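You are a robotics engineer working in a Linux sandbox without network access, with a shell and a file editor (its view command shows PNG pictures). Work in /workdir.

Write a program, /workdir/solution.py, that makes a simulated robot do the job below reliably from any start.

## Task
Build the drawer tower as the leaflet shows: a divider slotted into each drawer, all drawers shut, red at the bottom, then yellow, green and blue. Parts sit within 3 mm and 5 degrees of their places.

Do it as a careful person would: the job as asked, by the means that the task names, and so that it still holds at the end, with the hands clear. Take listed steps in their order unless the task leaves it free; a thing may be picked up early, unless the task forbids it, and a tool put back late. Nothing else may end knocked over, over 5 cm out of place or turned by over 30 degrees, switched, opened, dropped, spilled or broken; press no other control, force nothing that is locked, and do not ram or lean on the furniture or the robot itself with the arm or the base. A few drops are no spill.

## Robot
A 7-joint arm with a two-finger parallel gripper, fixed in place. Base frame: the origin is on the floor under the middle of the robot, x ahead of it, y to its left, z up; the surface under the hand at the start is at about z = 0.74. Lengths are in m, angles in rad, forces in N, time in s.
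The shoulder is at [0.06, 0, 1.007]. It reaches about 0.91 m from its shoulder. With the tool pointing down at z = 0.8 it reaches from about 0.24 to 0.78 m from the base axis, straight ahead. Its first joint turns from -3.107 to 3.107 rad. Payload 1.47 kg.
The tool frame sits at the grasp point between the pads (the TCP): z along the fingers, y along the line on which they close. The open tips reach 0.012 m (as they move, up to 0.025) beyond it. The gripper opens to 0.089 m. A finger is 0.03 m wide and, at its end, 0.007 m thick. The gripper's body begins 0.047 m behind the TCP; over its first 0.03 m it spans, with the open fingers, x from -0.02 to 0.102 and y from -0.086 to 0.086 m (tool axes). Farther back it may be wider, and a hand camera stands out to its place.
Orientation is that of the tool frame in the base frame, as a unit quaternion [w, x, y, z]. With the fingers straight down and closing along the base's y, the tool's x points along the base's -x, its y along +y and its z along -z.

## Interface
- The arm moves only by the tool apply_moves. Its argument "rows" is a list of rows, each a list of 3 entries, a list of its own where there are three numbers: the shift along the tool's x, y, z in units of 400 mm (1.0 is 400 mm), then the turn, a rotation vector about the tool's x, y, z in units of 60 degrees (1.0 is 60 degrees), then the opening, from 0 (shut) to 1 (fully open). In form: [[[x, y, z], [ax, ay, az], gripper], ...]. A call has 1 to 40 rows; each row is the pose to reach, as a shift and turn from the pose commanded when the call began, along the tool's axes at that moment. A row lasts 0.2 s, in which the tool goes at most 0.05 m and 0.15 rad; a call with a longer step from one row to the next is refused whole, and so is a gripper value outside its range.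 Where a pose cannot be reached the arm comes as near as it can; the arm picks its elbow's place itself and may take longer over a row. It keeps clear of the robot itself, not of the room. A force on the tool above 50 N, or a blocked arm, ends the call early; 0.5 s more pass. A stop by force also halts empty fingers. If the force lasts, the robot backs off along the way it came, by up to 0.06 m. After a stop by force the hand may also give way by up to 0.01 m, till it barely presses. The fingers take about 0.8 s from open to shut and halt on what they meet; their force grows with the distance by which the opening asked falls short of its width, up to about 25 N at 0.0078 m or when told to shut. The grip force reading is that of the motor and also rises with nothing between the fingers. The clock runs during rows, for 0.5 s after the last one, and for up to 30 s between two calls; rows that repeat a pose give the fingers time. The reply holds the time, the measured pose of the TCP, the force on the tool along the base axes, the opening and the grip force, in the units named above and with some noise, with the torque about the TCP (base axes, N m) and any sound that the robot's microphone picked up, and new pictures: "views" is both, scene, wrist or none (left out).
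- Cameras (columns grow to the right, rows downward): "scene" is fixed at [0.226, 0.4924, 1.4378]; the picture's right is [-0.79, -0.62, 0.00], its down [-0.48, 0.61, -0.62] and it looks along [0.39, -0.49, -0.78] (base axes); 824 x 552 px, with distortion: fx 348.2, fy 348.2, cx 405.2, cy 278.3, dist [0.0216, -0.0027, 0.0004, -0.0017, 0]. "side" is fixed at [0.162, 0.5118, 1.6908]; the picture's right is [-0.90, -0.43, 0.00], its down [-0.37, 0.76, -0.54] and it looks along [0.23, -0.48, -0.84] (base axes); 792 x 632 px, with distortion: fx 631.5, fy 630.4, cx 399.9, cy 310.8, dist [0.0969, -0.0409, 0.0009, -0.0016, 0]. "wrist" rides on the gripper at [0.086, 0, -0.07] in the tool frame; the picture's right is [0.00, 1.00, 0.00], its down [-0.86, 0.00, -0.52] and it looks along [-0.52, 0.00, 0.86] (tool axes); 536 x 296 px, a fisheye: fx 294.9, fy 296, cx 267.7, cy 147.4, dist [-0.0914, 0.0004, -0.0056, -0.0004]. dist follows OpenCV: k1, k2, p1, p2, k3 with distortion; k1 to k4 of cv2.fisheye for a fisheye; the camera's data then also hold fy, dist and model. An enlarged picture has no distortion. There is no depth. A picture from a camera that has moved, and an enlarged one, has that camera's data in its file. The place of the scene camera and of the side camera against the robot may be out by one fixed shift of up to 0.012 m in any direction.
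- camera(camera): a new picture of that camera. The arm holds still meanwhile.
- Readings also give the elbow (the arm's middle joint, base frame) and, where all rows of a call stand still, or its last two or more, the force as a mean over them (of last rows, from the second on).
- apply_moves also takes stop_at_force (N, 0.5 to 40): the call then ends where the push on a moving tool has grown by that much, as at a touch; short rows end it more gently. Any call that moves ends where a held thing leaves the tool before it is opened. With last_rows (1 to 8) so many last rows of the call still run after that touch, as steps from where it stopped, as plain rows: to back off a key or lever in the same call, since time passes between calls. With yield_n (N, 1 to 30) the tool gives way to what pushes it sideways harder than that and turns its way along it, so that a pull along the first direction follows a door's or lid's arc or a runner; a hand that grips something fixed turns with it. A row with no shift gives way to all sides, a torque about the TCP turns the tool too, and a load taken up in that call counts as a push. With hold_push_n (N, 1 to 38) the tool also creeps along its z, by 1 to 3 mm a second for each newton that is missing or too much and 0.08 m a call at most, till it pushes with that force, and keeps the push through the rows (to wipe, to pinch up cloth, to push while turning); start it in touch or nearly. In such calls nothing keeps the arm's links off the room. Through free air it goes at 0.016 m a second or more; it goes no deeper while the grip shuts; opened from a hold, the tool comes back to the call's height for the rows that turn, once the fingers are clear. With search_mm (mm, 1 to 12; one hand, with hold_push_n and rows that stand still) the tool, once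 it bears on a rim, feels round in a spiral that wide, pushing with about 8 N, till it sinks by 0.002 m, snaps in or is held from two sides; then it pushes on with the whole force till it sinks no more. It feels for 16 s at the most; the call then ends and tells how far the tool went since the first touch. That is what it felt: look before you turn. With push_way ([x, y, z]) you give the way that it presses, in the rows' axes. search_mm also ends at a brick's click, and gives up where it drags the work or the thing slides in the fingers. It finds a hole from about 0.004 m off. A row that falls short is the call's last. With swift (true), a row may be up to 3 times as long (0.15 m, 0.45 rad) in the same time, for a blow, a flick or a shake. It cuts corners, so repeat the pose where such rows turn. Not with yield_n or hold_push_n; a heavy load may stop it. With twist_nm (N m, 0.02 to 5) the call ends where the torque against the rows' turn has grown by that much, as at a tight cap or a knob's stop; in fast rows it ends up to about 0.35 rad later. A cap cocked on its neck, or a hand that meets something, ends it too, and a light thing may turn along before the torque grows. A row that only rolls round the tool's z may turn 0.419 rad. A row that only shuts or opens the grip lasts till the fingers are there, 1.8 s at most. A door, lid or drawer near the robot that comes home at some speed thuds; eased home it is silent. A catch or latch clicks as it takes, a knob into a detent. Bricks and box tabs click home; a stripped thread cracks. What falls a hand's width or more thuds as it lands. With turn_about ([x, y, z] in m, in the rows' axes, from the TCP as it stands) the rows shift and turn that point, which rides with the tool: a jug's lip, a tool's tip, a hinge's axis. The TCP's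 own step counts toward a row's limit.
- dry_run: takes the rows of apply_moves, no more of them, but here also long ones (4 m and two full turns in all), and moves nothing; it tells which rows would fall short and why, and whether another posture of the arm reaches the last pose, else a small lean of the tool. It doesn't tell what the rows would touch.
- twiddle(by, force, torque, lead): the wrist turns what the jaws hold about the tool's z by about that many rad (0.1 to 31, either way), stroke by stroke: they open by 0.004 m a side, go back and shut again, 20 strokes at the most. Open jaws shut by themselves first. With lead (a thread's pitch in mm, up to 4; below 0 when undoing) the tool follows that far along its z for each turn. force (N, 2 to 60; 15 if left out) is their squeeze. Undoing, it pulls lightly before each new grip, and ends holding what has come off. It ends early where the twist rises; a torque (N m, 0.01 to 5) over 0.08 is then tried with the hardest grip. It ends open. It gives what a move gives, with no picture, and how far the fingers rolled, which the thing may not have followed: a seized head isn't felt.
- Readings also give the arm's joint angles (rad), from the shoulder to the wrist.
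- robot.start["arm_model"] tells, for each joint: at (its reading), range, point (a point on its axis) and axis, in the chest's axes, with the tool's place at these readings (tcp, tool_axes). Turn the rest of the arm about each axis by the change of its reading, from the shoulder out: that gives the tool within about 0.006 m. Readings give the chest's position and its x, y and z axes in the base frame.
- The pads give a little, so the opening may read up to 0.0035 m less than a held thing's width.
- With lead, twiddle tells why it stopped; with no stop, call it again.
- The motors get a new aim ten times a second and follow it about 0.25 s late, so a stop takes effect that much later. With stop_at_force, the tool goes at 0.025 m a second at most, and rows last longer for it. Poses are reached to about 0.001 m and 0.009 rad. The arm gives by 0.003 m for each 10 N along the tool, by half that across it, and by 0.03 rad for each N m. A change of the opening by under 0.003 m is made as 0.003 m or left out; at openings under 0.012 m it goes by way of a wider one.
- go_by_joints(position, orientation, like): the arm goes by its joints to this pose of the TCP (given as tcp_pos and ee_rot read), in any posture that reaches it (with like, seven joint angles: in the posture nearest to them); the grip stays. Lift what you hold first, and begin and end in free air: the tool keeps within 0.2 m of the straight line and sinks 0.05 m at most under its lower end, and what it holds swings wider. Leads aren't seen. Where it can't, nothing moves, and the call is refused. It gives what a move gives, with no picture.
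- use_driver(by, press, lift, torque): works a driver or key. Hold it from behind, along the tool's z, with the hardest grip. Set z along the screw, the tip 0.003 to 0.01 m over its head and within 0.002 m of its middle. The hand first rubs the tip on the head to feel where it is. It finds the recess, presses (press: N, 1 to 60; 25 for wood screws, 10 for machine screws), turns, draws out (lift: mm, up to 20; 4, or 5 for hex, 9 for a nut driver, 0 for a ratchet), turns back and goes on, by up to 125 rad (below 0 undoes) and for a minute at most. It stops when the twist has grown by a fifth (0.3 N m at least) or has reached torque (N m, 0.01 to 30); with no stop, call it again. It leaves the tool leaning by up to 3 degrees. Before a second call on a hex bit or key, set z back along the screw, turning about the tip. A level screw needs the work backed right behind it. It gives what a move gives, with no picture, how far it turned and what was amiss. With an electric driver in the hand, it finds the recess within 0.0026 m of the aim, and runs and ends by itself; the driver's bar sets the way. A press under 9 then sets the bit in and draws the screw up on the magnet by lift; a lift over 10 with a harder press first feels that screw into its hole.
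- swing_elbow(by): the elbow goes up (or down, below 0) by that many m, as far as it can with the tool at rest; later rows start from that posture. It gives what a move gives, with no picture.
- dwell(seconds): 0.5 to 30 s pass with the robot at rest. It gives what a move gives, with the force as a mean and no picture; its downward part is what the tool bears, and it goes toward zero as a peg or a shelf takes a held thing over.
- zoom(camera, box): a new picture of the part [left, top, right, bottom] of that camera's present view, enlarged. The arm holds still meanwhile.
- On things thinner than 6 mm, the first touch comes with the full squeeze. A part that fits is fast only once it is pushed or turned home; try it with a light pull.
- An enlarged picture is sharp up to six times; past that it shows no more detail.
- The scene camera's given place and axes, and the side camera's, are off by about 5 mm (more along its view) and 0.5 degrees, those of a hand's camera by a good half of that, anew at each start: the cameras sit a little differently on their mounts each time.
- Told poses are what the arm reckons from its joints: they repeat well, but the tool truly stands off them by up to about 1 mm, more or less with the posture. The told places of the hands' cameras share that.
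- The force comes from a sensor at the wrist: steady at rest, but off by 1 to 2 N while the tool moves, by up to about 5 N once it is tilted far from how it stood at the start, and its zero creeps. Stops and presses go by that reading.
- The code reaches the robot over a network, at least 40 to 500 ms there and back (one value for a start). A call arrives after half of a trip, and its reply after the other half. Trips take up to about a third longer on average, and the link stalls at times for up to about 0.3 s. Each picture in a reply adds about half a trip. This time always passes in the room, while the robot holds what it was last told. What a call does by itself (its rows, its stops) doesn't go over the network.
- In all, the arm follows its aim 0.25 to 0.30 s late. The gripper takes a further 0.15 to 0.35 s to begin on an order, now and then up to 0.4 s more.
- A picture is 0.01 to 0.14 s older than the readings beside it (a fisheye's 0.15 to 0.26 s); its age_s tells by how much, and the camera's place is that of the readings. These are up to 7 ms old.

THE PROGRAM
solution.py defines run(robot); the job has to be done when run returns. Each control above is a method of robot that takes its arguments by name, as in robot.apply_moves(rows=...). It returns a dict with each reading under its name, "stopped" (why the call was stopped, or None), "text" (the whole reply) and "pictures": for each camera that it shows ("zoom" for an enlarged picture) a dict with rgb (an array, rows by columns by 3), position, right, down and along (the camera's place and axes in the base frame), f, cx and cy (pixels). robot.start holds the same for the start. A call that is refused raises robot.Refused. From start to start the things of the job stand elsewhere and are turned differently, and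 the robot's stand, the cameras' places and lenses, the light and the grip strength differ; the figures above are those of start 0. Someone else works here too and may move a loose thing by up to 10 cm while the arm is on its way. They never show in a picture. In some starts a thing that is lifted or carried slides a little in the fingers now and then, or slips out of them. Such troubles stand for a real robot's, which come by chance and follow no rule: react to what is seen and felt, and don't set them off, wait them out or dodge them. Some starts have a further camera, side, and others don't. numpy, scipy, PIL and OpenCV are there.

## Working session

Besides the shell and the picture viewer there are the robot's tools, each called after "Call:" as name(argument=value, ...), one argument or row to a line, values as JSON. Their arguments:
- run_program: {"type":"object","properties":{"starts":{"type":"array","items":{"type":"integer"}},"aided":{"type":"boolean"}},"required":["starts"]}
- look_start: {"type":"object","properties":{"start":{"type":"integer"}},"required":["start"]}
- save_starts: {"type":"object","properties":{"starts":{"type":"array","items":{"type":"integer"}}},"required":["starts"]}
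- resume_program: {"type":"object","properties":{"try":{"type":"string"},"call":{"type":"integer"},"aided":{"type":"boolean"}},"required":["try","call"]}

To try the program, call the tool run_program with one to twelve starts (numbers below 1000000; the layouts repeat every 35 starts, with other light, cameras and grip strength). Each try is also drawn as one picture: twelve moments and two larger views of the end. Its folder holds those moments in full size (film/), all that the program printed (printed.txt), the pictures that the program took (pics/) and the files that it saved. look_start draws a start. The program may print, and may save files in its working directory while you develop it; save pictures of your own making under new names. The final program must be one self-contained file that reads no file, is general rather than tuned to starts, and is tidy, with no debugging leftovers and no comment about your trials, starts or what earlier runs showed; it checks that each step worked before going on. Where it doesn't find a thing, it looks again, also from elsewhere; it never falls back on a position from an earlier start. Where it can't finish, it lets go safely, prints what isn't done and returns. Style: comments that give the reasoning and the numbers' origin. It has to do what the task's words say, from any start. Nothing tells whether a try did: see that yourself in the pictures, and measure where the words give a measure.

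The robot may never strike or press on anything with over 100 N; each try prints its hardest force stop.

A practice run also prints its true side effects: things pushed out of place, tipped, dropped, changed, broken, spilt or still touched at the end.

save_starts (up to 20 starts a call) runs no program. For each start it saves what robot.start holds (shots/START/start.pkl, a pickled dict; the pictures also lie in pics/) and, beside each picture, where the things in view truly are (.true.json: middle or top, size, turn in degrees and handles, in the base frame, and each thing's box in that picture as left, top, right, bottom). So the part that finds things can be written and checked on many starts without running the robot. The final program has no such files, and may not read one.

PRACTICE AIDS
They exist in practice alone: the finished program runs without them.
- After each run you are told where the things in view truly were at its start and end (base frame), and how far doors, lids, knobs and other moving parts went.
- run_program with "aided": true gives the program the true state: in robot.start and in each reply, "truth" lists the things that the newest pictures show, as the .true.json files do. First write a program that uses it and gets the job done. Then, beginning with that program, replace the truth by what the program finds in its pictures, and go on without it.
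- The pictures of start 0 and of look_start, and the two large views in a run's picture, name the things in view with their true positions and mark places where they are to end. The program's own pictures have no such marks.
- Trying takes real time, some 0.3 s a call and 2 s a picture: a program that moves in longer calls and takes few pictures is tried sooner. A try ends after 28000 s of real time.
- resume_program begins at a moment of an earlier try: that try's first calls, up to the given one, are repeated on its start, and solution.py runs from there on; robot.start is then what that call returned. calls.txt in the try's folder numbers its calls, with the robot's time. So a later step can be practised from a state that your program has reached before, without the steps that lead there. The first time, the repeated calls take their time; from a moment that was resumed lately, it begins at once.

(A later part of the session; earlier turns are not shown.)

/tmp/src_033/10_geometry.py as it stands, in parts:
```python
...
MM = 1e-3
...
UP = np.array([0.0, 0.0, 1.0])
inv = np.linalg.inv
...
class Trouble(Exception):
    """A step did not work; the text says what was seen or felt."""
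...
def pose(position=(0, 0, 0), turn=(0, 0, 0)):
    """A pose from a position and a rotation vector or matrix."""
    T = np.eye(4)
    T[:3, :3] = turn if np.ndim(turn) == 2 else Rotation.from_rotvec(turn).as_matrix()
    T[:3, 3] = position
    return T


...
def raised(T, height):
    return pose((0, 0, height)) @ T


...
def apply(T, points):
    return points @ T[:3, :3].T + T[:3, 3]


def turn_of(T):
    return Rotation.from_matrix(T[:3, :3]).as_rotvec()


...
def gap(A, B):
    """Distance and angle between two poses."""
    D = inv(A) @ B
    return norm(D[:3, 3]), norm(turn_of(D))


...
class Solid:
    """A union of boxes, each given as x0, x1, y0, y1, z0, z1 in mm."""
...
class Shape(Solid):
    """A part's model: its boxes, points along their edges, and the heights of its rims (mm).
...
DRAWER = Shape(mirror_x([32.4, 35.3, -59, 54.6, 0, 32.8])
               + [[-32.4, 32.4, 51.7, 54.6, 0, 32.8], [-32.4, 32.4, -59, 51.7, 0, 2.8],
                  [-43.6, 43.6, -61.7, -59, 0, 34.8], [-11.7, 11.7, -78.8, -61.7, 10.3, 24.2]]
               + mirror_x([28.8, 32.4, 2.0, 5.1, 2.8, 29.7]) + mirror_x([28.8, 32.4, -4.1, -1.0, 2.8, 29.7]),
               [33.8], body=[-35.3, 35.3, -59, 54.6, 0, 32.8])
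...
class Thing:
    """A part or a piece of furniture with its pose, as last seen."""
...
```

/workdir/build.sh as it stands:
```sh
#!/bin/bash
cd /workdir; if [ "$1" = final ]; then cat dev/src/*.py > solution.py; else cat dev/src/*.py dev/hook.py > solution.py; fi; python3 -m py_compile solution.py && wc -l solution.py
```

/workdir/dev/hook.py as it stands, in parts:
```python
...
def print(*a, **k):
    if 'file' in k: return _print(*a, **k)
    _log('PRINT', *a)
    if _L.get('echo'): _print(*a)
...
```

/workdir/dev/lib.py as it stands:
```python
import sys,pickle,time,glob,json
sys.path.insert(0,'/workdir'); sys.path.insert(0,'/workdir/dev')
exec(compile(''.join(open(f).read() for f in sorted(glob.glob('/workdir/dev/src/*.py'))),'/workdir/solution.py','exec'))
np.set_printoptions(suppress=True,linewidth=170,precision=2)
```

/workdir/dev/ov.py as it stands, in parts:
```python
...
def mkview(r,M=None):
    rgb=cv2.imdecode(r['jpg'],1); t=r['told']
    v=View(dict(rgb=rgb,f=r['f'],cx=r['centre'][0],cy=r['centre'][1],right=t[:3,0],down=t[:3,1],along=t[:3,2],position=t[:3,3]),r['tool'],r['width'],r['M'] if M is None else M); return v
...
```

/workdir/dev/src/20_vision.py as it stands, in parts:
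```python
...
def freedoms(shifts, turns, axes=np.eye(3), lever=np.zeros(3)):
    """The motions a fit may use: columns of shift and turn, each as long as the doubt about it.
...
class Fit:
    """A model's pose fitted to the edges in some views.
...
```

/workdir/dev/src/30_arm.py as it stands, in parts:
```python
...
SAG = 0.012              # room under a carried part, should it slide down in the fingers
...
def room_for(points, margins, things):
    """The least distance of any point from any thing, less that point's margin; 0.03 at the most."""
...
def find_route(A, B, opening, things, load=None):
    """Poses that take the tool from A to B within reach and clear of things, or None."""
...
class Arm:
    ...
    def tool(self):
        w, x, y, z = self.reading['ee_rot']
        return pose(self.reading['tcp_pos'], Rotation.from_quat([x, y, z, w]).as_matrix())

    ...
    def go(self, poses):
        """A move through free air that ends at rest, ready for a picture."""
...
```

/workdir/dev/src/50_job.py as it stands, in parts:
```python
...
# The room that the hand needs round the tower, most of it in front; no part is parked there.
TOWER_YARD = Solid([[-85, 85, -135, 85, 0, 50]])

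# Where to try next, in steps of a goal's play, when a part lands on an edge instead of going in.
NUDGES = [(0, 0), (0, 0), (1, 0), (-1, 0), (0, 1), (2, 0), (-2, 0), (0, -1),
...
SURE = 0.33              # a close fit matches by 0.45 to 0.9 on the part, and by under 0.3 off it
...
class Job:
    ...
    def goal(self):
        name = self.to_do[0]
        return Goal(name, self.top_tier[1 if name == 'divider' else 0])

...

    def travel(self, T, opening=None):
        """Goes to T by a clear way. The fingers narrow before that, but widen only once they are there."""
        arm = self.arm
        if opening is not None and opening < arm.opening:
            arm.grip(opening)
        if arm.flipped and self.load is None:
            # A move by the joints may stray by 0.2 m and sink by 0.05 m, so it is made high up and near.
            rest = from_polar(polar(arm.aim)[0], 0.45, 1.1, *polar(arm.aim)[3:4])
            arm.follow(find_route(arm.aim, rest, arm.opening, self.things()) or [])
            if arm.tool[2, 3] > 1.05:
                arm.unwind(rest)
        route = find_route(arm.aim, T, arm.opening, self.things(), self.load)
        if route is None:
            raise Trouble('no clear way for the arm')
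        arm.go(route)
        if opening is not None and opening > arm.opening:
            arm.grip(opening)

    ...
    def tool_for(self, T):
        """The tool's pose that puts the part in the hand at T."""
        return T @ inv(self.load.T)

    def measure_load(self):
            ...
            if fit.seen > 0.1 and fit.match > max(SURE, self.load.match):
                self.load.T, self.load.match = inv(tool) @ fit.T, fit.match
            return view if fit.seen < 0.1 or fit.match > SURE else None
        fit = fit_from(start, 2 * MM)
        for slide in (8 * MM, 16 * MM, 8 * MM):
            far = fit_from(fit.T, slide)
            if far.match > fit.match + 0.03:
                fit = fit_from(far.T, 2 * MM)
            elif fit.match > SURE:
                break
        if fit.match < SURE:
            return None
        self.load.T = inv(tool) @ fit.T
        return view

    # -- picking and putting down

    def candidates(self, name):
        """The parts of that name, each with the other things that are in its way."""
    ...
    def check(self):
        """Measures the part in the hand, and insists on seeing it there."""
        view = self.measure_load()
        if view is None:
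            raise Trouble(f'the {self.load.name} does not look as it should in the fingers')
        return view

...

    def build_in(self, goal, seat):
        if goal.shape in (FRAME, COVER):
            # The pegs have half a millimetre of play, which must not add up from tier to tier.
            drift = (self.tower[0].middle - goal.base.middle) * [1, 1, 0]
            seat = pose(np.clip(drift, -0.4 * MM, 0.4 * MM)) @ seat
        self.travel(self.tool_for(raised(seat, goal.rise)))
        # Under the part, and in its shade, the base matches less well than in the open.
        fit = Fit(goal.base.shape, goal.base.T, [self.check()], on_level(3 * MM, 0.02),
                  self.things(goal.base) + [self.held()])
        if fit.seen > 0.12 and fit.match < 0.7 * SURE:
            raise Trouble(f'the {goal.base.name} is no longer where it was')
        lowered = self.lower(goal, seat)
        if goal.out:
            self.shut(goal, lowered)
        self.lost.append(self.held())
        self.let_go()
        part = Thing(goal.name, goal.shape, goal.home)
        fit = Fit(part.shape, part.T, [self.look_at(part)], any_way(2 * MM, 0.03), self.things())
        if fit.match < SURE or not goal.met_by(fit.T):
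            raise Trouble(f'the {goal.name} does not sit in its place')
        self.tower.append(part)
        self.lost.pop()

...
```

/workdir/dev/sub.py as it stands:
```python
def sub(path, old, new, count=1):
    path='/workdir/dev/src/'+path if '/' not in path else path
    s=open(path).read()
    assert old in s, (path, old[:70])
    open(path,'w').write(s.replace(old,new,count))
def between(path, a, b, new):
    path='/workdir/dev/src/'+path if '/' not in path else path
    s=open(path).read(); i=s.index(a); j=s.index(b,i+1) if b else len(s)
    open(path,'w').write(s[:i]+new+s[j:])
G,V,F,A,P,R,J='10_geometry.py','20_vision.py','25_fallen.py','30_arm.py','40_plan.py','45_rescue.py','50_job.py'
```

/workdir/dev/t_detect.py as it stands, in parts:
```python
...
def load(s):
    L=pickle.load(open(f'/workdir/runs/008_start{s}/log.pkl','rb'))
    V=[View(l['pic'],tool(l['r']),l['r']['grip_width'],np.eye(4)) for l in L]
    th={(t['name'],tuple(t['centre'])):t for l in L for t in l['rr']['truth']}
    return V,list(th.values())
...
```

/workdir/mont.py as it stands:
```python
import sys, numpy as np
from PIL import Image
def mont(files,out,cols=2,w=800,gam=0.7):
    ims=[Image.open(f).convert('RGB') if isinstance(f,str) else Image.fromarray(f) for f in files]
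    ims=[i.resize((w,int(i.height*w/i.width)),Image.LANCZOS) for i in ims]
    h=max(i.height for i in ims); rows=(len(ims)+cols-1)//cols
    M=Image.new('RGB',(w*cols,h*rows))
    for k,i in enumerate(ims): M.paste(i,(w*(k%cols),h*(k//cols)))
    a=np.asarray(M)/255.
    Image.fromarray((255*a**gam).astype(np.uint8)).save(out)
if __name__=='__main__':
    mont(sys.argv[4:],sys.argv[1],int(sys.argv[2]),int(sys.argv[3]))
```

View /workdir/m2.png

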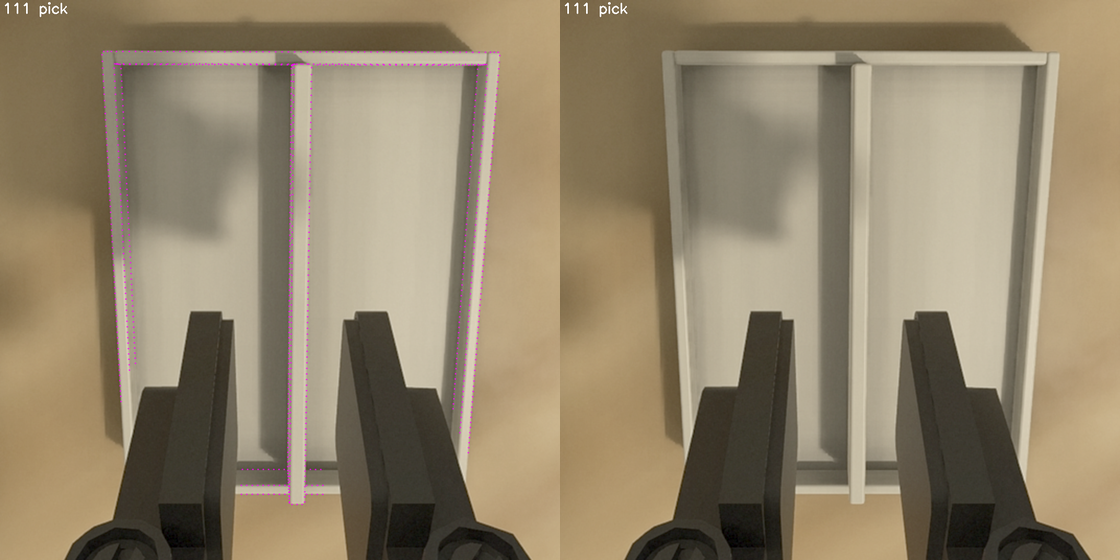

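View /workdir/m1.png

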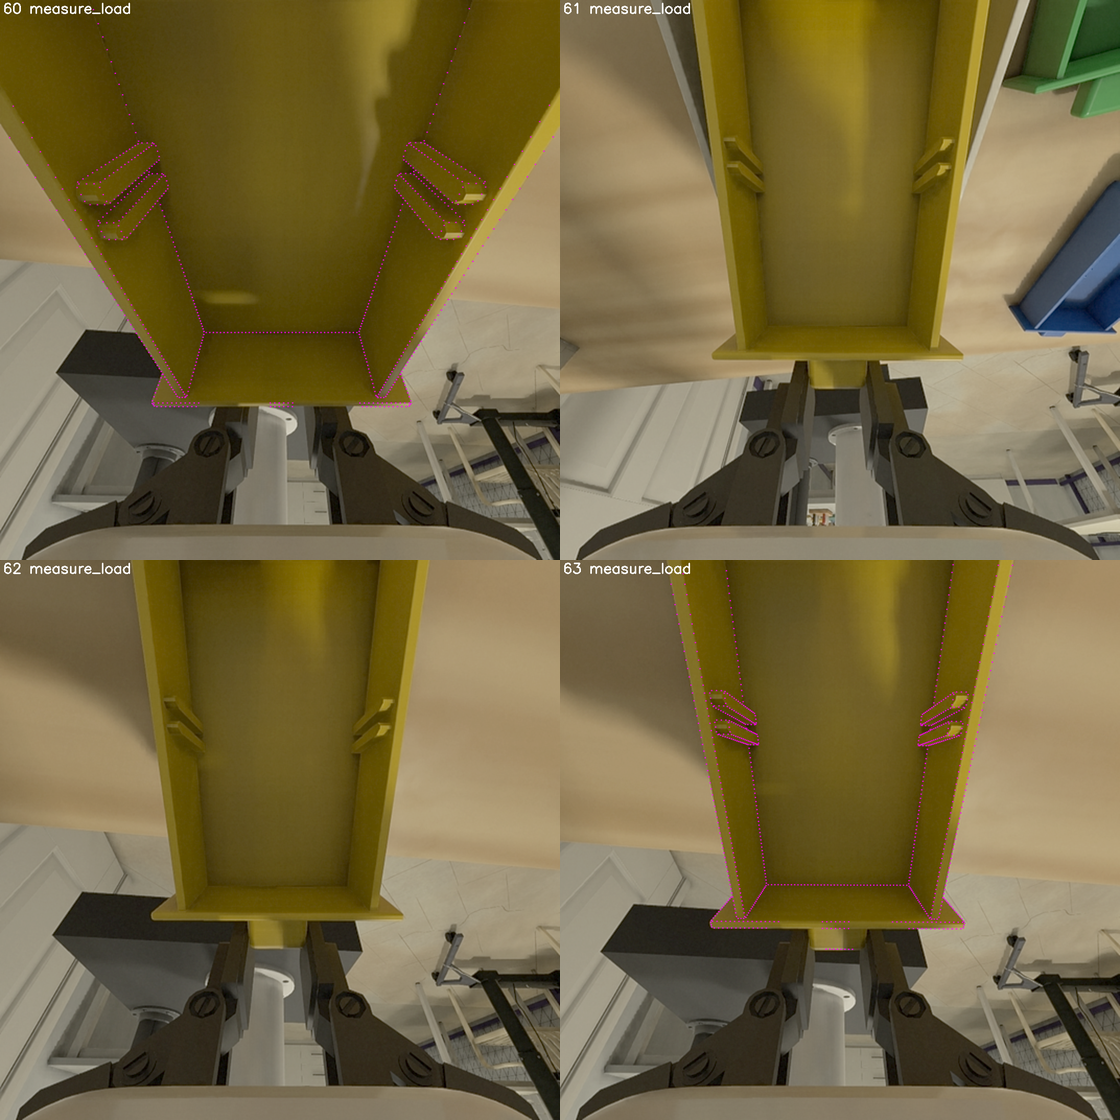

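```bash
cd /workdir/dev; cat > /tmp/sw.py <<'E'
from ov import *
KNOB=pose((0,-70*MM,15*MM))
for run,i in [('035_start86',61),('035_start86',62),('035_start86',63),('033_start84',92),('033_start83',114),('019_start6',25),('034_start71',97)]:
    r=pickle.load(open(f'/workdir/runs/{run}/views.pkl','rb'))[i]; view=mkview(r); start=r['fits'][0][2]; tool=r['tool']
    things=[Thing(n,Shape(bx,[0]),T) for n,bx,T in r['things']]
    along = np.cross(tool[:3, 1], start[:3, 2]); axes = np.c_[along, tool[:3, 1], np.cross(along, tool[:3, 1])]
    lever = apply(start, DRAWER.middle) - apply(tool, 0.014 * UP)
    def fit_from(T, slide): return Fit(DRAWER, T, [view], freedoms([slide, MM, slide], [0, 20 * slide, 0.006], axes, lever), things)
    out=[]
    for a in (0.2,0.35,0.5,0.65,0.8):
        f=fit_from(fit_from(raised(start,-8*MM)@KNOB@pose(turn=(-a,0,0))@inv(KNOB),8*MM).T,2*MM)
        out.append((round(float(f.match),2),round(float(turn_of(inv(start)@f.T)[0]),2)))
    print(run,i,out)
E
PYTHONPATH=.:$PYTHONPATH OMP_NUM_THREADS=1 python3 /tmp/sw.py
```

```text
035_start86 61 [(0.56, -0.5), (0.71, -0.51), (0.71, -0.51), (0.71, -0.51), (0.41, -0.51)]
035_start86 62 [(0.7, -0.51), (0.7, -0.51), (0.7, -0.51), (0.71, -0.51), (0.21, -0.61)]
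035_start86 63 [(0.68, -0.4), (0.68, -0.4), (0.68, -0.4), (0.68, -0.4), (0.14, -0.64)]
033_start84 92 [(0.36, -0.45), (0.78, -0.59), (0.78, -0.59), (0.78, -0.59), (0.78, -0.59)]
033_start83 114 [(0.63, -0.3), (0.63, -0.3), (0.63, -0.3), (0.28, -0.63), (0.28, -0.63)]
019_start6 25 [(0.71, -0.41), (0.72, -0.41), (0.72, -0.41), (0.72, -0.41), (0.35, -0.54)]
034_start71 97 [(0.63, -0.44), (0.64, -0.45), (0.64, -0.45), (0.64, -0.45), (0.24, -0.73)]
```

```bash
cd /workdir/dev; cat > /tmp/ed.py <<'E'
from sub import *
sub(J,"""    def travel(self, T, opening=None):""","""    def route_to(self, T):
        route = find_route(self.arm.aim, T, self.arm.opening, self.things(), self.load)
        if route is None:
            raise Trouble('no clear way for the arm')
        return route

    def travel(self, T, opening=None):""")
sub(J,"""        route = find_route(arm.aim, T, arm.opening, self.things(), self.load)
        if route is None:
            raise Trouble('no clear way for the arm')
        arm.go(route)
""","""        arm.go(self.route_to(T))
""")
sub(J,"""            elif fit.match > SURE:
                break
        if fit.match < SURE:
            return None
""","""            elif fit.match > SURE:
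                break
        if shape is DRAWER and fit.match < 1.5 * SURE:
            # It may have swung down about its knob, farther than a fit finds its way.
            knob = pose((0, -70 * MM, 15 * MM))
            swung = (raised(start, -8 * MM) @ knob @ pose(turn=(-angle, 0, 0)) @ inv(knob) for angle in (0.35, 0.7))
            fit = max([fit, *(fit_from(fit_from(T, 8 * MM).T, 2 * MM) for T in swung)], key=lambda fit: fit.match)
        if fit.match < SURE:
            return None
""")
sub(J,"""    def build_in(self, goal, seat):""",'''    def carry_over(self, T):
        """Carries the part to T, over the tower.

        A drawer is checked just before it gets there: had it swung down on the way, it would knock the tower over.
        """
        route, planned, column = self.route_to(T), self.load.T, [Thing('', TOWER_COLUMN, self.tower[0].T)]
        afar = list(itertools.takewhile(
            lambda U: room_for(apply(U @ planned, self.load.shape.surface), 0, column) > 0.015, route[:-1]))
        if self.load.shape is DRAWER and len(afar) > 2:
            self.arm.go(afar)
            self.check()
            if gap(planned, self.load.T)[1] > SAG / DRAWER.size[1]:
                raise Trouble(f'the {self.load.name} has swung down on the way')
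            route = route[len(afar):]
        self.arm.go(route)

    def build_in(self, goal, seat):''')
sub(J,"        self.travel(self.tool_for(raised(seat, goal.rise)))\n","        self.carry_over(self.tool_for(raised(seat, goal.rise)))\n")
sub(J,"""TOWER_YARD = Solid([[-85, 85, -135, 85, 0, 50]])
""","""TOWER_YARD = Solid([[-85, 85, -135, 85, 0, 50]])
TOWER_COLUMN = Solid([[-47, 47, -79, 59, 0, 400]])          # the tower with its knobs, and the air above
""")
E
PYTHONPATH=.:$PYTHONPATH python3 /tmp/ed.py; cd ..; ./build.sh; awk 'length>120' dev/src/*.py; python3 - <<'E'
import re,glob,numpy as np
v=[]
for f in glob.glob('/workdir/runs/03[3-6]*/log.txt'):
    best={}
    for l in open(f):
        m=re.match(r'\s+fit v\[(\d+)\] measure_load drawer m=([-\d.]+)',l)
        if m: best[m.group(1)]=max(best.get(m.group(1),0),float(m.group(2)))
    v+=best.values()
print(len(v),np.percentile(v,[0,1,5,10,25,50]))
E
```

```text
2462 solution.py
738 [0.15   0.5237 0.56   0.58   0.61   0.65  ]
```

```bash
cd /workdir; ./build.sh; wc -l solution.py; ls; awk 'length>120' dev/src/*.py | head
```

```text
2462 solution.py
2462 solution.py
__pycache__
build.sh
dev
m1.png
m2.png
m3.png
mont.py
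pics
runs
scen.sh
shots
sm.sh
solution.py
start0
tab.py
tab2.py
```

```bash
cd /workdir; cat dev/src/50_job.py
```

```text
# ---------------------------------------------------------------- the job

STEPS = [name for colour in ('red', 'yellow', 'green', 'blue')
         for name in ('frame', colour + ' drawer', 'divider')] + ['cover']


def survey_stations(turn):
    """Poses that show the whole table; turn sets them aside, for a look from elsewhere.

    The way goes out along an arc with the camera looking straight down (it is set 0.54 rad to the
    fingers), twice raising its eye to the leaflet, and back along an inner arc for what the fingers hid.
    """
    outer = [(azimuth, 0.45, 1.2, 0, 0, 0.9) if abs(azimuth) == 0.2 else (azimuth, 0.51, 1.14, 0, 0, 0.54)
             for azimuth in (-0.8, -0.4, -0.2, 0, 0.2, 0.4, 0.8)]
    inner = [(0.7 * side, 0.37, 1.06, 0.6 * side, 0, 0.25) for side in (1, 0, -1)]
    return [from_polar(azimuth + turn, *rest) for azimuth, *rest in outer + inner]


# The room that the hand needs round the tower, most of it in front; no part is parked there.
TOWER_YARD = Solid([[-85, 85, -135, 85, 0, 50]])
TOWER_COLUMN = Solid([[-47, 47, -79, 59, 0, 400]])          # the tower with its knobs, and the air above

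# Where to try next, in steps of a goal's play, when a part lands on an edge instead of going in.
NUDGES = [(0, 0), (0, 0), (1, 0), (-1, 0), (0, 1), (2, 0), (-2, 0), (0, -1),
          (1, 1), (-1, 1), (3, 0), (-3, 0), (1, -1), (-1, -1)]

SURE = 0.33              # a close fit matches by 0.45 to 0.9 on the part, and by under 0.3 off it
PATIENCE = 10            # setbacks in a row, without a part built in, before the job is given up


class Job:
    def __init__(self, robot):
        self.arm = Arm(robot)
        self.leaflet = None
        self.tower = []                  # the plate, and the parts built onto it
        self.loose = []                  # the other parts, and the dividers' block
        self.slots = BLOCK_SLOTS         # the slots that still hold a divider
        self.ground = None               # a polygon that is known to be table
        self.load = None                 # the part in the hand, posed in the tool frame
        self.grip = None                 # how it was taken
        self.origin = None               # and from where
        self.lost = []                   # parts that have to be searched for, posed as last known
        self.hues = {name: hue(colour) for name, colour in COLOURS.items()}      # renewed at each pick
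        self.setbacks = 0                # since a part was last built in
        self.tries = []                  # the tool's poses at a fallen divider since then
        self.taken = []                  # places that looked free since then, but did not feel so

    # -- what is where

    def things(self, *but):
        return [thing for thing in [self.leaflet, *self.tower, *self.loose] if thing and thing not in but]

    @property
    def to_do(self):
        return STEPS[max(0, len(self.tower) - 1):]

    @property
    def block(self):
        return next((thing for thing in self.loose if thing.name == 'block'), None)

    @property
    def strays(self):
        """The loose parts that a survey would miss."""
        return [thing for thing in self.loose if thing.shape is DIVIDER or not thing.standing]

    @property
    def top_tier(self):
        """The topmost frame with its drawer and divider as far as they are in, or else the plate."""
        return self.tower[max(k for k, thing in enumerate(self.tower) if thing.shape in (PLATE, FRAME)):]

    def goal(self):
        name = self.to_do[0]
        return Goal(name, self.top_tier[1 if name == 'divider' else 0])

    def wanted(self, found=()):
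        """The names and shapes of what has to be about besides the tower and the things found."""
        shapes = {'frame': FRAME, 'cover': COVER}
        wanted = ([(name, shapes.get(name, DRAWER)) for name in self.to_do if name != 'divider']
                  + [('block', block_with(self.slots))] + ([] if self.tower else [('plate', PLATE)]))
        for thing in found:
            if (thing.name, thing.shape) in wanted:
                wanted.remove((thing.name, thing.shape))
        return wanted

    def sweep(self, stations, points=None):
        views = []
        for T in stations:
            if find_route(self.arm.aim, T, self.arm.opening, self.things()):
                self.travel(T, FULL_OPENING)
                views.append(self.arm.look(points))
        if not views:
            raise Trouble('the arm has no way to a place from which to look')
        return views

    def first_survey(self):
        """Finds the leaflet and the parts, and calibrates the hand camera on them."""
        arm, stations = self.arm, survey_stations(0.07 * self.setbacks)
        arm.rise(max(0, 1.12 - arm.aim[2, 3]))
        arm.unwind(stations[0])
        views = self.sweep(stations)
        self.leaflet = find_leaflet(views)
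        self.loose = find_parts(views, self.wanted(), [self.leaflet])
        arm.mount_error = calibrate(views, self.loose, arm.mount_error)

        # Close views from all sides settle the camera's place for the distance it will work at.
        part = min(self.loose, key=lambda thing: norm(thing.middle[:2] - [0.48, 0]))
        close = self.sweep(stations_round(part.middle, 0.12, self.things()))
        self.loose = find_parts(views, self.wanted(), [self.leaflet], self.loose)
        arm.mount_error = calibrate(views + close, self.loose, arm.mount_error)
        arm.told_offset += told_offset(views + close)
        self.ground = ground_under(self.loose)
        if self.wanted(self.loose):
            self.survey()

    def survey(self):
        """Looks over the whole table again, since something is not where it was."""
        if len(self.tower) == 1:
            self.loose.append(self.tower.pop())
        views, before, block = [], self.loose, self.block
        fallen = self.strays
        for turn in (0.1, -0.15):
            views += self.sweep(survey_stations(turn * (-1) ** int(self.setbacks)))
            self.find_tower(views, fallen)
            self.loose = fallen + find_parts(views, self.wanted(fallen), [self.leaflet, *self.tower, *fallen], before)
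            if not self.wanted(self.loose):
                break
        # What is missed because a fallen part covers it is taken to be still there.
        for thing in before:
            if ((thing.name, thing.shape) in self.wanted(self.loose) and any(overlap(thing, part) for part in fallen)
                    and not any(overlap(thing, part) for part in self.loose if part not in fallen)):
                self.loose.append(thing)
        # From afar its empty slots look like dividers, so the block is taken not to have been turned round.
        if block and self.block and gap(block.T, self.block.T)[1] > np.pi / 2:
            self.block.T = self.block.T @ flat(0, 0, 0, np.pi)

    def find_tower(self, views, fallen):
        """Follows the tower, by its top frame, should it have been pushed aside."""
        frames = [thing for thing in self.tower if thing.shape is FRAME]
        if not frames:
            return
        top = frames[-1]

        def fit_at(T):
            others = [Thing('', thing.shape, T @ inv(top.T) @ thing.T) for thing in self.tower if thing is not top]
            return Fit(FRAME, T, views, on_level(6 * MM, 0.07), others + fallen)

        fit = fit_at(top.T)
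        if fit.match < SURE:
            places = rim_places(views, FRAME, 6, free_cells([]), pose((0, 0, top.T[2, 3] - TABLE)),
                                yaw_of(top.T) + np.radians(np.arange(-60, 61, 4)))
            fit = max((fit_at(T) for T in places if gap(T, top.T)[0] < 0.12), key=lambda f: f.match, default=fit)
        if fit.match > SURE and gap(fit.T, top.T)[0] > 2 * MM:
            push = fit.T @ inv(top.T)
            for thing in self.tower:
                thing.T = push @ thing.T

    def look_round(self, spot, part, guesses):
        """The best find of a part in views from all sides of a spot, as (worth, pose)."""
        things = self.things()
        tops = [thing.middle[2] for thing in self.things(self.leaflet) if norm(thing.middle[:2] - spot[:2]) < 0.09]
        spot = np.r_[spot[:2], np.mean([TABLE + 0.01, max(tops, default=TABLE)])]
        stations = stations_round(spot, 0.18 + spot[2] - TABLE, things)
        if len(stations) < 3:
            return 0, None
        views = self.sweep(stations, spot + 0.1 * np.vstack([np.eye(3), -np.eye(3)] * 2))
        return find_fallen(views, part.shape, self.hues[part.name], spot, guesses, things)

    def search(self, part):
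        """Looks closely for a part that has fallen, which may even have landed in its place."""
        goal, finds = self.goal(), [(LIKELY, None)]
        centre = part.middle if part.fell_at is None else part.fell_at
        for way in np.array([0, 1, 1j, -1, -1j]) * (0.11 + 0.015 * self.setbacks) * np.exp(0.7j * self.setbacks):
            spot = centre + [way.real, way.imag, 0]
            worth, T = self.look_round(spot, part, [part.T, self.origin, goal.home])
            # A find at the rim of the pictures gets a square look of its own.
            if FAINT < worth < CERTAIN and norm((apply(T, part.shape.middle) - spot)[:2]) > 0.05:
                worth, T = self.look_round(apply(T, part.shape.middle), part, [T])
            finds.append((worth, T))
            if worth > CERTAIN:
                break
        worth, T = max(finds, key=lambda find: find[0])
        if T is not None:
            self.lost.remove(part)
            if part.name == goal.name and goal.met_by(T):
                self.tower.append(Thing(part.name, part.shape, goal.home))
            else:
                self.loose.append(Thing(part.name, part.shape, T))
                self.loose[-1].fell_at = centre if worth < CERTAIN else None

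    def choose_front(self):
        """The plate is the same either way round; the front goes where drawers are easiest to put in."""
        plate = next((thing for thing in self.loose if thing.name == 'plate'), None)
        if plate is None:
            raise Trouble('the foot plate is not to be seen')
        self.loose.remove(plate)

        def trouble_with(T):
            first = Goal('drawer', Thing('frame', FRAME, raised(T, 12 * MM)))
            return tower_cost(T, [self.leaflet]) + 0.3 * min(1, first.best(self.things())[0])

        plate.T = min(same_poses(PLATE, plate.T), key=trouble_with)
        self.tower = [plate]

    def draw_nearer(self):
        """Pulls the plate in by its far edge if the top of the tower would be out of reach, or barely in it."""
        arm, plate = self.arm, self.tower[0]
        plan = not within_reach(plate.T, 0.012, [self.leaflet]) and plan_pull(plate, [self.leaflet])
        if not plan:
            return
        grip, pulled = plan[0], Thing('', PLATE, plan[1])
        way = unit(pulled.middle - plate.middle)
        in_way = [other for other in self.loose if not roomy(stops(plate.T, grip, CARRY), grip.opening, [other])
                  or room_for(apply(pulled.T, PLATE.surface), 0, [other]) < 0.01]
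        if not in_way:
            self.travel(plate.T @ grip.hover, grip.opening)
            if arm.feel(plate.T @ grip.T, 3):
                arm.feel(pose(8 * MM * way) @ pulled.T @ grip.T, 15)
                arm.line(pose(-5 * MM * way) @ arm.aim)
                plate.T = pulled.T
            arm.rise(0.045)
        elif self.block in in_way or not self.shift(in_way[0], away_from=pulled):
            return
        self.setbacks += 1
        self.survey()                    # which leads back here, to judge the plate's place anew

    # -- moving about

    def route_to(self, T):
        route = find_route(self.arm.aim, T, self.arm.opening, self.things(), self.load)
        if route is None:
            raise Trouble('no clear way for the arm')
        return route

    def travel(self, T, opening=None):
        """Goes to T by a clear way. The fingers narrow before that, but widen only once they are there."""
        arm = self.arm
        if opening is not None and opening < arm.opening:
            arm.grip(opening)
        if arm.flipped and self.load is None:
            # A move by the joints may stray by 0.2 m and sink by 0.05 m, so it is made high up and near.
            rest = from_polar(polar(arm.aim)[0], 0.45, 1.1, *polar(arm.aim)[3:4])
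            arm.follow(find_route(arm.aim, rest, arm.opening, self.things()) or [])
            if arm.tool[2, 3] > 1.05:
                arm.unwind(rest)
        arm.go(self.route_to(T))
        if opening is not None and opening > arm.opening:
            arm.grip(opening)

    def look_at(self, *things):
        return self.arm.look(np.vstack([apply(thing.T, thing.shape.points) for thing in things]))

    def holds(self):
        return self.load is not None and abs(self.arm.width - self.grip.width) < 1.5 * MM

    def held(self):
        """The part in the hand, posed in the base frame."""
        return Thing(self.load.name, self.load.shape, self.arm.tool @ self.load.T)

    def tool_for(self, T):
        """The tool's pose that puts the part in the hand at T."""
        return T @ inv(self.load.T)

    def measure_load(self):
        """Measures the part in the hand anew. Gives the view, or None if it did not show the part.

        The pads fix the part across themselves; along them it may have slid or turned. A little
        play across them is allowed for the camera's own errors, which the base shares.
        """
        if not self.holds():
            raise Trouble(f'the {self.load.name} is no longer between the fingers')
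        view, tool, shape = self.look_at(self.held()), self.arm.tool, self.load.shape
        slid = self.load.T @ self.grip.T
        start = tool @ pose(slid[:3, 3] * [1, 0, 1], turn_of(slid) * [0, 1, 0]) @ inv(self.grip.T)
        along = np.cross(tool[:3, 1], start[:3, 2])
        axes = np.c_[along, tool[:3, 1], np.cross(along, tool[:3, 1])]
        lever = apply(start, shape.middle) - apply(tool, 0.014 * UP)

        def fit_from(T, slide):
            basis = freedoms([slide, MM, slide], [0, 20 * slide, 0.006], axes, lever)
            return Fit(shape, T, [view], basis, self.things())

        if shape is DIVIDER and self.grip.width < NARROW:
            # Seen edge on, it shows no slide, which has to be felt; so its clearest picture stands.
            fit = fit_from(start, 0)
            if fit.seen > 0.1 and fit.match > max(SURE, self.load.match):
                self.load.T, self.load.match = inv(tool) @ fit.T, fit.match
            return view if fit.seen < 0.1 or fit.match > SURE else None
        fit = fit_from(start, 2 * MM)
        for slide in (8 * MM, 16 * MM, 8 * MM):
            far = fit_from(fit.T, slide)
            if far.match > fit.match + 0.03:
                fit = fit_from(far.T, 2 * MM)
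            elif fit.match > SURE:
                break
        if shape is DRAWER and fit.match < 1.5 * SURE:
            # It may have swung down about its knob, farther than a fit finds its way.
< truncated lines 298-483 >
...  return
        grip, knob = way[0], T @ pose((0, -3 * MM, 0))         # farther from its front than at a pick
        self.travel(knob @ grip.hover, grip.opening)
        if arm.feel(knob @ grip.T, 3):
            arm.grip(0)
            arm.feel(pose(goal.home[:3, 1] * goal.open_by(T) + 0.6 * MM * UP) @ arm.aim, 2.5)
            arm.grip(grip.opening)
        arm.rise(0.045)

    def check(self):
        """Measures the part in the hand, and insists on seeing it there."""
        view = self.measure_load()
        if view is None:
            raise Trouble(f'the {self.load.name} does not look as it should in the fingers')
        return view

    def height_over(self, seat):
        return (self.held().middle - apply(seat, self.load.shape.middle))[2]

    def lower(self, goal, seat):
        """Lowers the part by touch, trying a little aside whenever it lands on an edge."""
        arm = self.arm
        poses = [self.tool_for(raised(seat, height)) for height in (0, goal.rise)]
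        if strain_of(poses) == np.inf or clearance(poses[0], self.grip.opening, self.things()) < -2 * MM:
            raise Trouble(f'the {goal.name} has slid too far in the fingers')
        arm.line(poses[1])
        # How far over its seat a part may seem to be when it is down; a divider's height is hard to see.
        slack = 12 * MM if goal.shape is DIVIDER else 2.5 * MM
        for nudge in NUDGES:
            aimed = pose(goal.base.T[:3, :2] @ (goal.play * nudge)) @ seat
            arm.feel(self.tool_for(raised(aimed, goal.mouth + 7 * MM)), 3)
            self.check()
            arm.settle(self.tool_for(raised(aimed, goal.mouth + 4 * MM)))
            touched = not arm.feel(self.tool_for(raised(aimed, -4 * MM)), 3)
            if 1.5 * MM < self.height_over(seat) < 0.65 * goal.mouth:
                # It has gone in, but rubs on the tapers that centre it.
                stopped = not arm.feel(raised(arm.aim, -self.height_over(seat) - 4 * MM), 7)
                touched = stopped or not arm.arrived
            self.check()
            if not touched:
                raise Trouble(f'there is nothing under the {goal.name}')
            if self.height_over(seat) < slack:
                return aimed
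            if goal.shape is DIVIDER:
                self.load.T = inv(arm.tool) @ raised(self.held().T, min(0, goal.mouth - self.height_over(seat)))
            arm.line(raised(arm.aim, goal.mouth + 7 * MM - min(self.height_over(seat), goal.mouth)))
        raise Trouble(f'the {goal.name} does not go into its place')

    def shut(self, goal, lowered):
        """Slides the drawer in, swinging its back end aside if that meets a post.

        It is steered home by sight, since a push that could be felt would shift the light tower.
        """
        arm = self.arm
        lifted = raised(lowered, self.height_over(lowered) + 0.6 * MM)
        for swing in (0, 0, 1, -1, 2, -2, 3, -3):
            start = lifted @ pose((0, -44 * MM, 0), (0, 0, 0.005 * swing)) @ pose((0, 44 * MM, 0))
            arm.settle(self.tool_for(start))
            still_open = goal.out
            for _ in range(3):
                free = arm.feel(pose(goal.home[:3, 1] * still_open) @ arm.aim, 2)
                self.check()
                still_open = goal.open_by(self.held().T)
                if still_open < (0.7 * MM if free else 1.5 * MM):
                    return
                if not free:
                    break
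        raise Trouble(f'the {goal.name} does not shut')

    def carry_over(self, T):
        """Carries the part to T, over the tower.

        A drawer is checked just before it gets there: had it swung down on the way, it would knock the tower over.
        """
        route, planned, column = self.route_to(T), self.load.T, [Thing('', TOWER_COLUMN, self.tower[0].T)]
        afar = list(itertools.takewhile(
            lambda U: room_for(apply(U @ planned, self.load.shape.surface), 0, column) > 0.015, route[:-1]))
        if self.load.shape is DRAWER and len(afar) > 2:
            self.arm.go(afar)
            self.check()
            if gap(planned, self.load.T)[1] > SAG / DRAWER.size[1]:
                raise Trouble(f'the {self.load.name} has swung down on the way')
            route = route[len(afar):]
        self.arm.go(route)

    def build_in(self, goal, seat):
        if goal.shape in (FRAME, COVER):
            # The pegs have half a millimetre of play, which must not add up from tier to tier.
            drift = (self.tower[0].middle - goal.base.middle) * [1, 1, 0]
            seat = pose(np.clip(drift, -0.4 * MM, 0.4 * MM)) @ seat
        self.carry_over(self.tool_for(raised(seat, goal.rise)))
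        # Under the part, and in its shade, the base matches less well than in the open.
        fit = Fit(goal.base.shape, goal.base.T, [self.check()], on_level(3 * MM, 0.02),
                  self.things(goal.base) + [self.held()])
        if fit.seen > 0.12 and fit.match < 0.7 * SURE:
            raise Trouble(f'the {goal.base.name} is no longer where it was')
        lowered = self.lower(goal, seat)
        if goal.out:
            self.shut(goal, lowered)
        self.lost.append(self.held())
        self.let_go()
        part = Thing(goal.name, goal.shape, goal.home)
        fit = Fit(part.shape, part.T, [self.look_at(part)], any_way(2 * MM, 0.03), self.things())
        if fit.match < SURE or not goal.met_by(fit.T):
            raise Trouble(f'the {goal.name} does not sit in its place')
        self.tower.append(part)
        self.lost.pop()

    # -- putting right what has fallen

    def reach_down(self, part, grip, back=0.04 * UP):
        """Closes the fingers on a fallen part, coming from that far back, and lifts it."""
        arm, at = self.arm, part.T @ grip.T
        self.travel(pose(back) @ at, grip.opening)
        fit = Fit(part.shape, part.T, [self.look_at(part)], on_level(2 * MM, 0.02), self.things(part))
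        if fit.seen > 0.2 and fit.match < SURE:
            raise Trouble(f'the fallen {part.name} is not where it was')
        at = fit.T @ grip.T
        arm.line(pose(back) @ at)
        advance = at[:3, 2] * (tip_reach(grip.width) - tip_reach(grip.opening))
        # A divider's edges can be taken only with the tips right down on whatever it lies on.
        further = 6 * MM if part.shape is DIVIDER and grip.width > NARROW else 0
        if not arm.feel(pose(-advance) @ raised(at, -further), 2.5):
            if arm.aim[2, 3] > at[2, 3] + 3 * MM:
                raise Trouble(f'the fingers met something on their way to the fallen {part.name}')
            # The tips move forward as they close; they are to end pressing by 2 mm, about 4 N.
            arm.follow([raised(arm.aim, -advance[2] - further / 3)])
        arm.grip(0)
        self.loose.remove(part)
        self.lost.append(part)
        # Any other width than the part's own means that they have missed it, or hold something more.
        if not any(max(width - 4 * MM, 1.2 * MM) < arm.width < width + 2 * MM
                   for width in (DIVIDER.size if part.shape is DIVIDER else [grip.width])):
            arm.grip(grip.opening)
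            arm.feel(pose(back) @ at, 4)
            raise Trouble(f'the fingers did not close on the fallen {part.name}')
        self.grip = Grip(inv(fit.T) @ arm.tool, arm.width, grip.opening)
        self.load = Thing(part.name, part.shape, inv(self.grip.T))
        self.lost.remove(part)
        arm.rise(CARRY)

    def set_down(self):
        """Lowers the part in the hand till it touches, and lets go; where it ends has to be seen."""
        lowest = apply(self.held().T, self.load.shape.hull)[:, 2].min()
        self.arm.feel(raised(self.arm.aim, TABLE - 2 * MM - lowest), 2.5)
        self.lost.append(self.held())
        self.let_go()

    def stand_up(self, part, things):
        """Takes a divider that lies on the table by its ends, and stands it on its edge."""
        lying = min(lying_poses(part.T), key=lambda T: end_grip_cost(T, things))
        if not alike(DIVIDER, part.T, lying @ LYING, 2.5 * MM, 0.08) or end_grip_cost(lying, things) == np.inf:
            return False
        upright = Thing(part.name, DIVIDER, lying @ flat(0, 0, 0, -np.pi / 2))
        way = plan_parking(upright, [(0, END_GRIP)], things, [], self.ground)[1]
        if way is None:
            return False
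        part.T = lying @ LYING
        self.reach_down(part, END_GRIP)
        self.travel(self.tool_for(raised(way[1], CARRY)))
        # On an edge of 2.4 mm it topples from a tilt of 5 degrees on, so its angle in the fingers counts.
        self.measure_load()
        self.arm.settle(self.tool_for(raised(way[1], 0.01)))
        self.set_down()
        return True

    def lay_out(self, part, things, play=3.5 * MM, squeeze=0.0):
        """Seizes a divider however it lies, and lays it on the table where there is room to stand it up."""
        def cost_of(option):
            # A way of holding the hand that has been tried on this part before goes to the back.
            return option[0] + 0.4 * sum(gap(part.T @ option[1].T, T)[1] < 0.25 for T in self.tries)

        for _, grip in sorted(snatches(part.T, things, play, squeeze), key=cost_of)[:4]:
            tool = plan_laying(part.T, grip, things, self.ground)
            if tool is not None:
                self.tries.append(part.T @ grip.T)
                self.reach_down(part, grip)
                self.travel(raised(tool, TABLE + CARRY - apply(part.T, DIVIDER.hull)[:, 2].min()))
                self.set_down()
                return True
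        return False

    def drag(self, part, things):
        """Slides a divider under the fingertips, away from whatever leaves them no room."""
        arm, plan = self.arm, plan_drag(part.T, things)
        if plan is None:
            return False
        tool, shift = plan
        self.travel(raised(tool, 0.04), 0)
        self.loose.remove(part)
        self.lost.append(part)
        if not arm.feel(raised(tool, -4 * MM), 2) and arm.aim[2, 3] < tool[2, 3] + 4 * MM:
            arm.wipe(shift, 3)
            part.T = pose(shift) @ part.T
        arm.rise(0.045)
        return True

    def right_divider(self, part):
        """Brings a fallen divider one step nearer to standing on the table."""
        things = self.things(part)
        # Behind a drawer's ribs there are but 3.4 mm to spare for a finger.
        if not (self.stand_up(part, things) or self.lay_out(part, things) or self.drag(part, things)
                or self.lay_out(part, things, 1.6 * MM, 1.5 * MM)):
            raise Trouble('no way to take the fallen divider')
        self.search(self.lost[-1])

    def topple(self, part):
        """Tips a part that has landed on its side back onto its floor."""
        arm, plan = self.arm, abs(part.T[2, 2]) < 0.35 and plan_topple(part, self.things(part))
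        if not plan:
            return False
        start, end = plan
        self.travel(raised(start, 0.04), 0)
        self.loose.remove(part)
        self.lost.append(part)
        if arm.feel(start, 3):
            arm.feel(end, 4)
        arm.rise(0.06)
        part.T = pose(0.5 * (end - start)[:3, 3]) @ part.T
        self.search(part)
        return True

    def upend(self, part):
        """Stands a part that has landed upside down on its back end, from where it can be tipped."""
        plan = part.T[2, 2] < 0 and plan_upending(part, self.things(part), self.ground)
        if not plan:
            return False
        grip, stand = plan
        self.reach_down(part, grip, (part.T @ grip.T @ WITHDRAWN - part.T @ grip.T)[:3, 3])
        self.travel(self.tool_for(raised(stand, STAND_OFF)))
        self.set_down()
        self.search(self.lost[-1])
        return True

    def rescue(self, part):
        if part.shape is DIVIDER:
            self.right_divider(part)
        elif self.topple(part) or self.upend(part) or self.shift(part, away_from=self.tower[0]) or self.shift(part):
            self.survey()                # what it lay on may have moved
        else:
            raise Trouble(f'no way to take the fallen {part.name}')

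    def in_need(self, part):
        """Whether a stray part has to be put right before the building goes on."""
        if part.shape is not DIVIDER:
            return True
        return tilt_of(part.T) > 0.15 or not any(grip.final for _, grip in usable_grips(part, self.things(part)))

    # -- the whole

    def free_hand(self):
        """Gets the hand empty and clear after a setback."""
        if self.load and not self.holds():
            self.lost.append(self.held())
            self.load = None
        if self.load is None:
            self.arm.grip(max(self.arm.width, NARROW))
        self.arm.rise(0.06)
        if self.load and self.grip in grips(self.load.shape):
            self.put_down()
        elif self.load:
            self.set_down()

    def regroup(self):
        """After a setback, finds out anew where everything is."""
        self.free_hand()
        for part in self.strays:
            self.loose.remove(part)
            self.lost.append(part)
        for part in list(self.lost):
            self.search(part)
        if self.to_do:
            self.survey()
        missing = self.wanted(self.loose)
        self.lost = [part for part in self.lost if part.shape is DIVIDER or (part.name, part.shape) in missing]

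    def build(self):
        upset = False
        while self.to_do and self.setbacks < PATIENCE:
            try:
                if self.ground is None:
                    self.first_survey()
                elif upset:
                    self.regroup()
                elif not self.tower:
                    self.choose_front()
                    self.draw_nearer()
                elif any(map(self.in_need, self.strays)):
                    self.setbacks += 0.5
                    self.rescue(next(filter(self.in_need, self.strays)))
                elif self.lost:
                    raise Trouble(f'the fallen {self.lost[0].name} is not to be seen')
                else:
                    goal = self.goal()
                    self.build_in(goal, self.fetch(goal))
                    self.setbacks, self.tries, self.taken = 0, [], []
                upset = False
            except (Trouble, ValueError) as trouble:         # the sums fail on pictures that show nothing
                print(f'Setback: {trouble}.')
                self.setbacks, upset = self.setbacks + 1, True

    def finish(self):
        """Leaves the hand empty and clear of everything."""
        with suppress(Trouble):
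            self.free_hand()
        with suppress(Trouble):
            if self.load:
                self.set_down()
        with suppress(Trouble):
            self.travel(from_polar(0, 0.37, 1.1))
        print('Not built in: ' + ', '.join(self.to_do) + '.' if self.to_do else 'The tower is built.')


def run(robot):
    job = Job(robot)
    job.build()
    job.finish()
```

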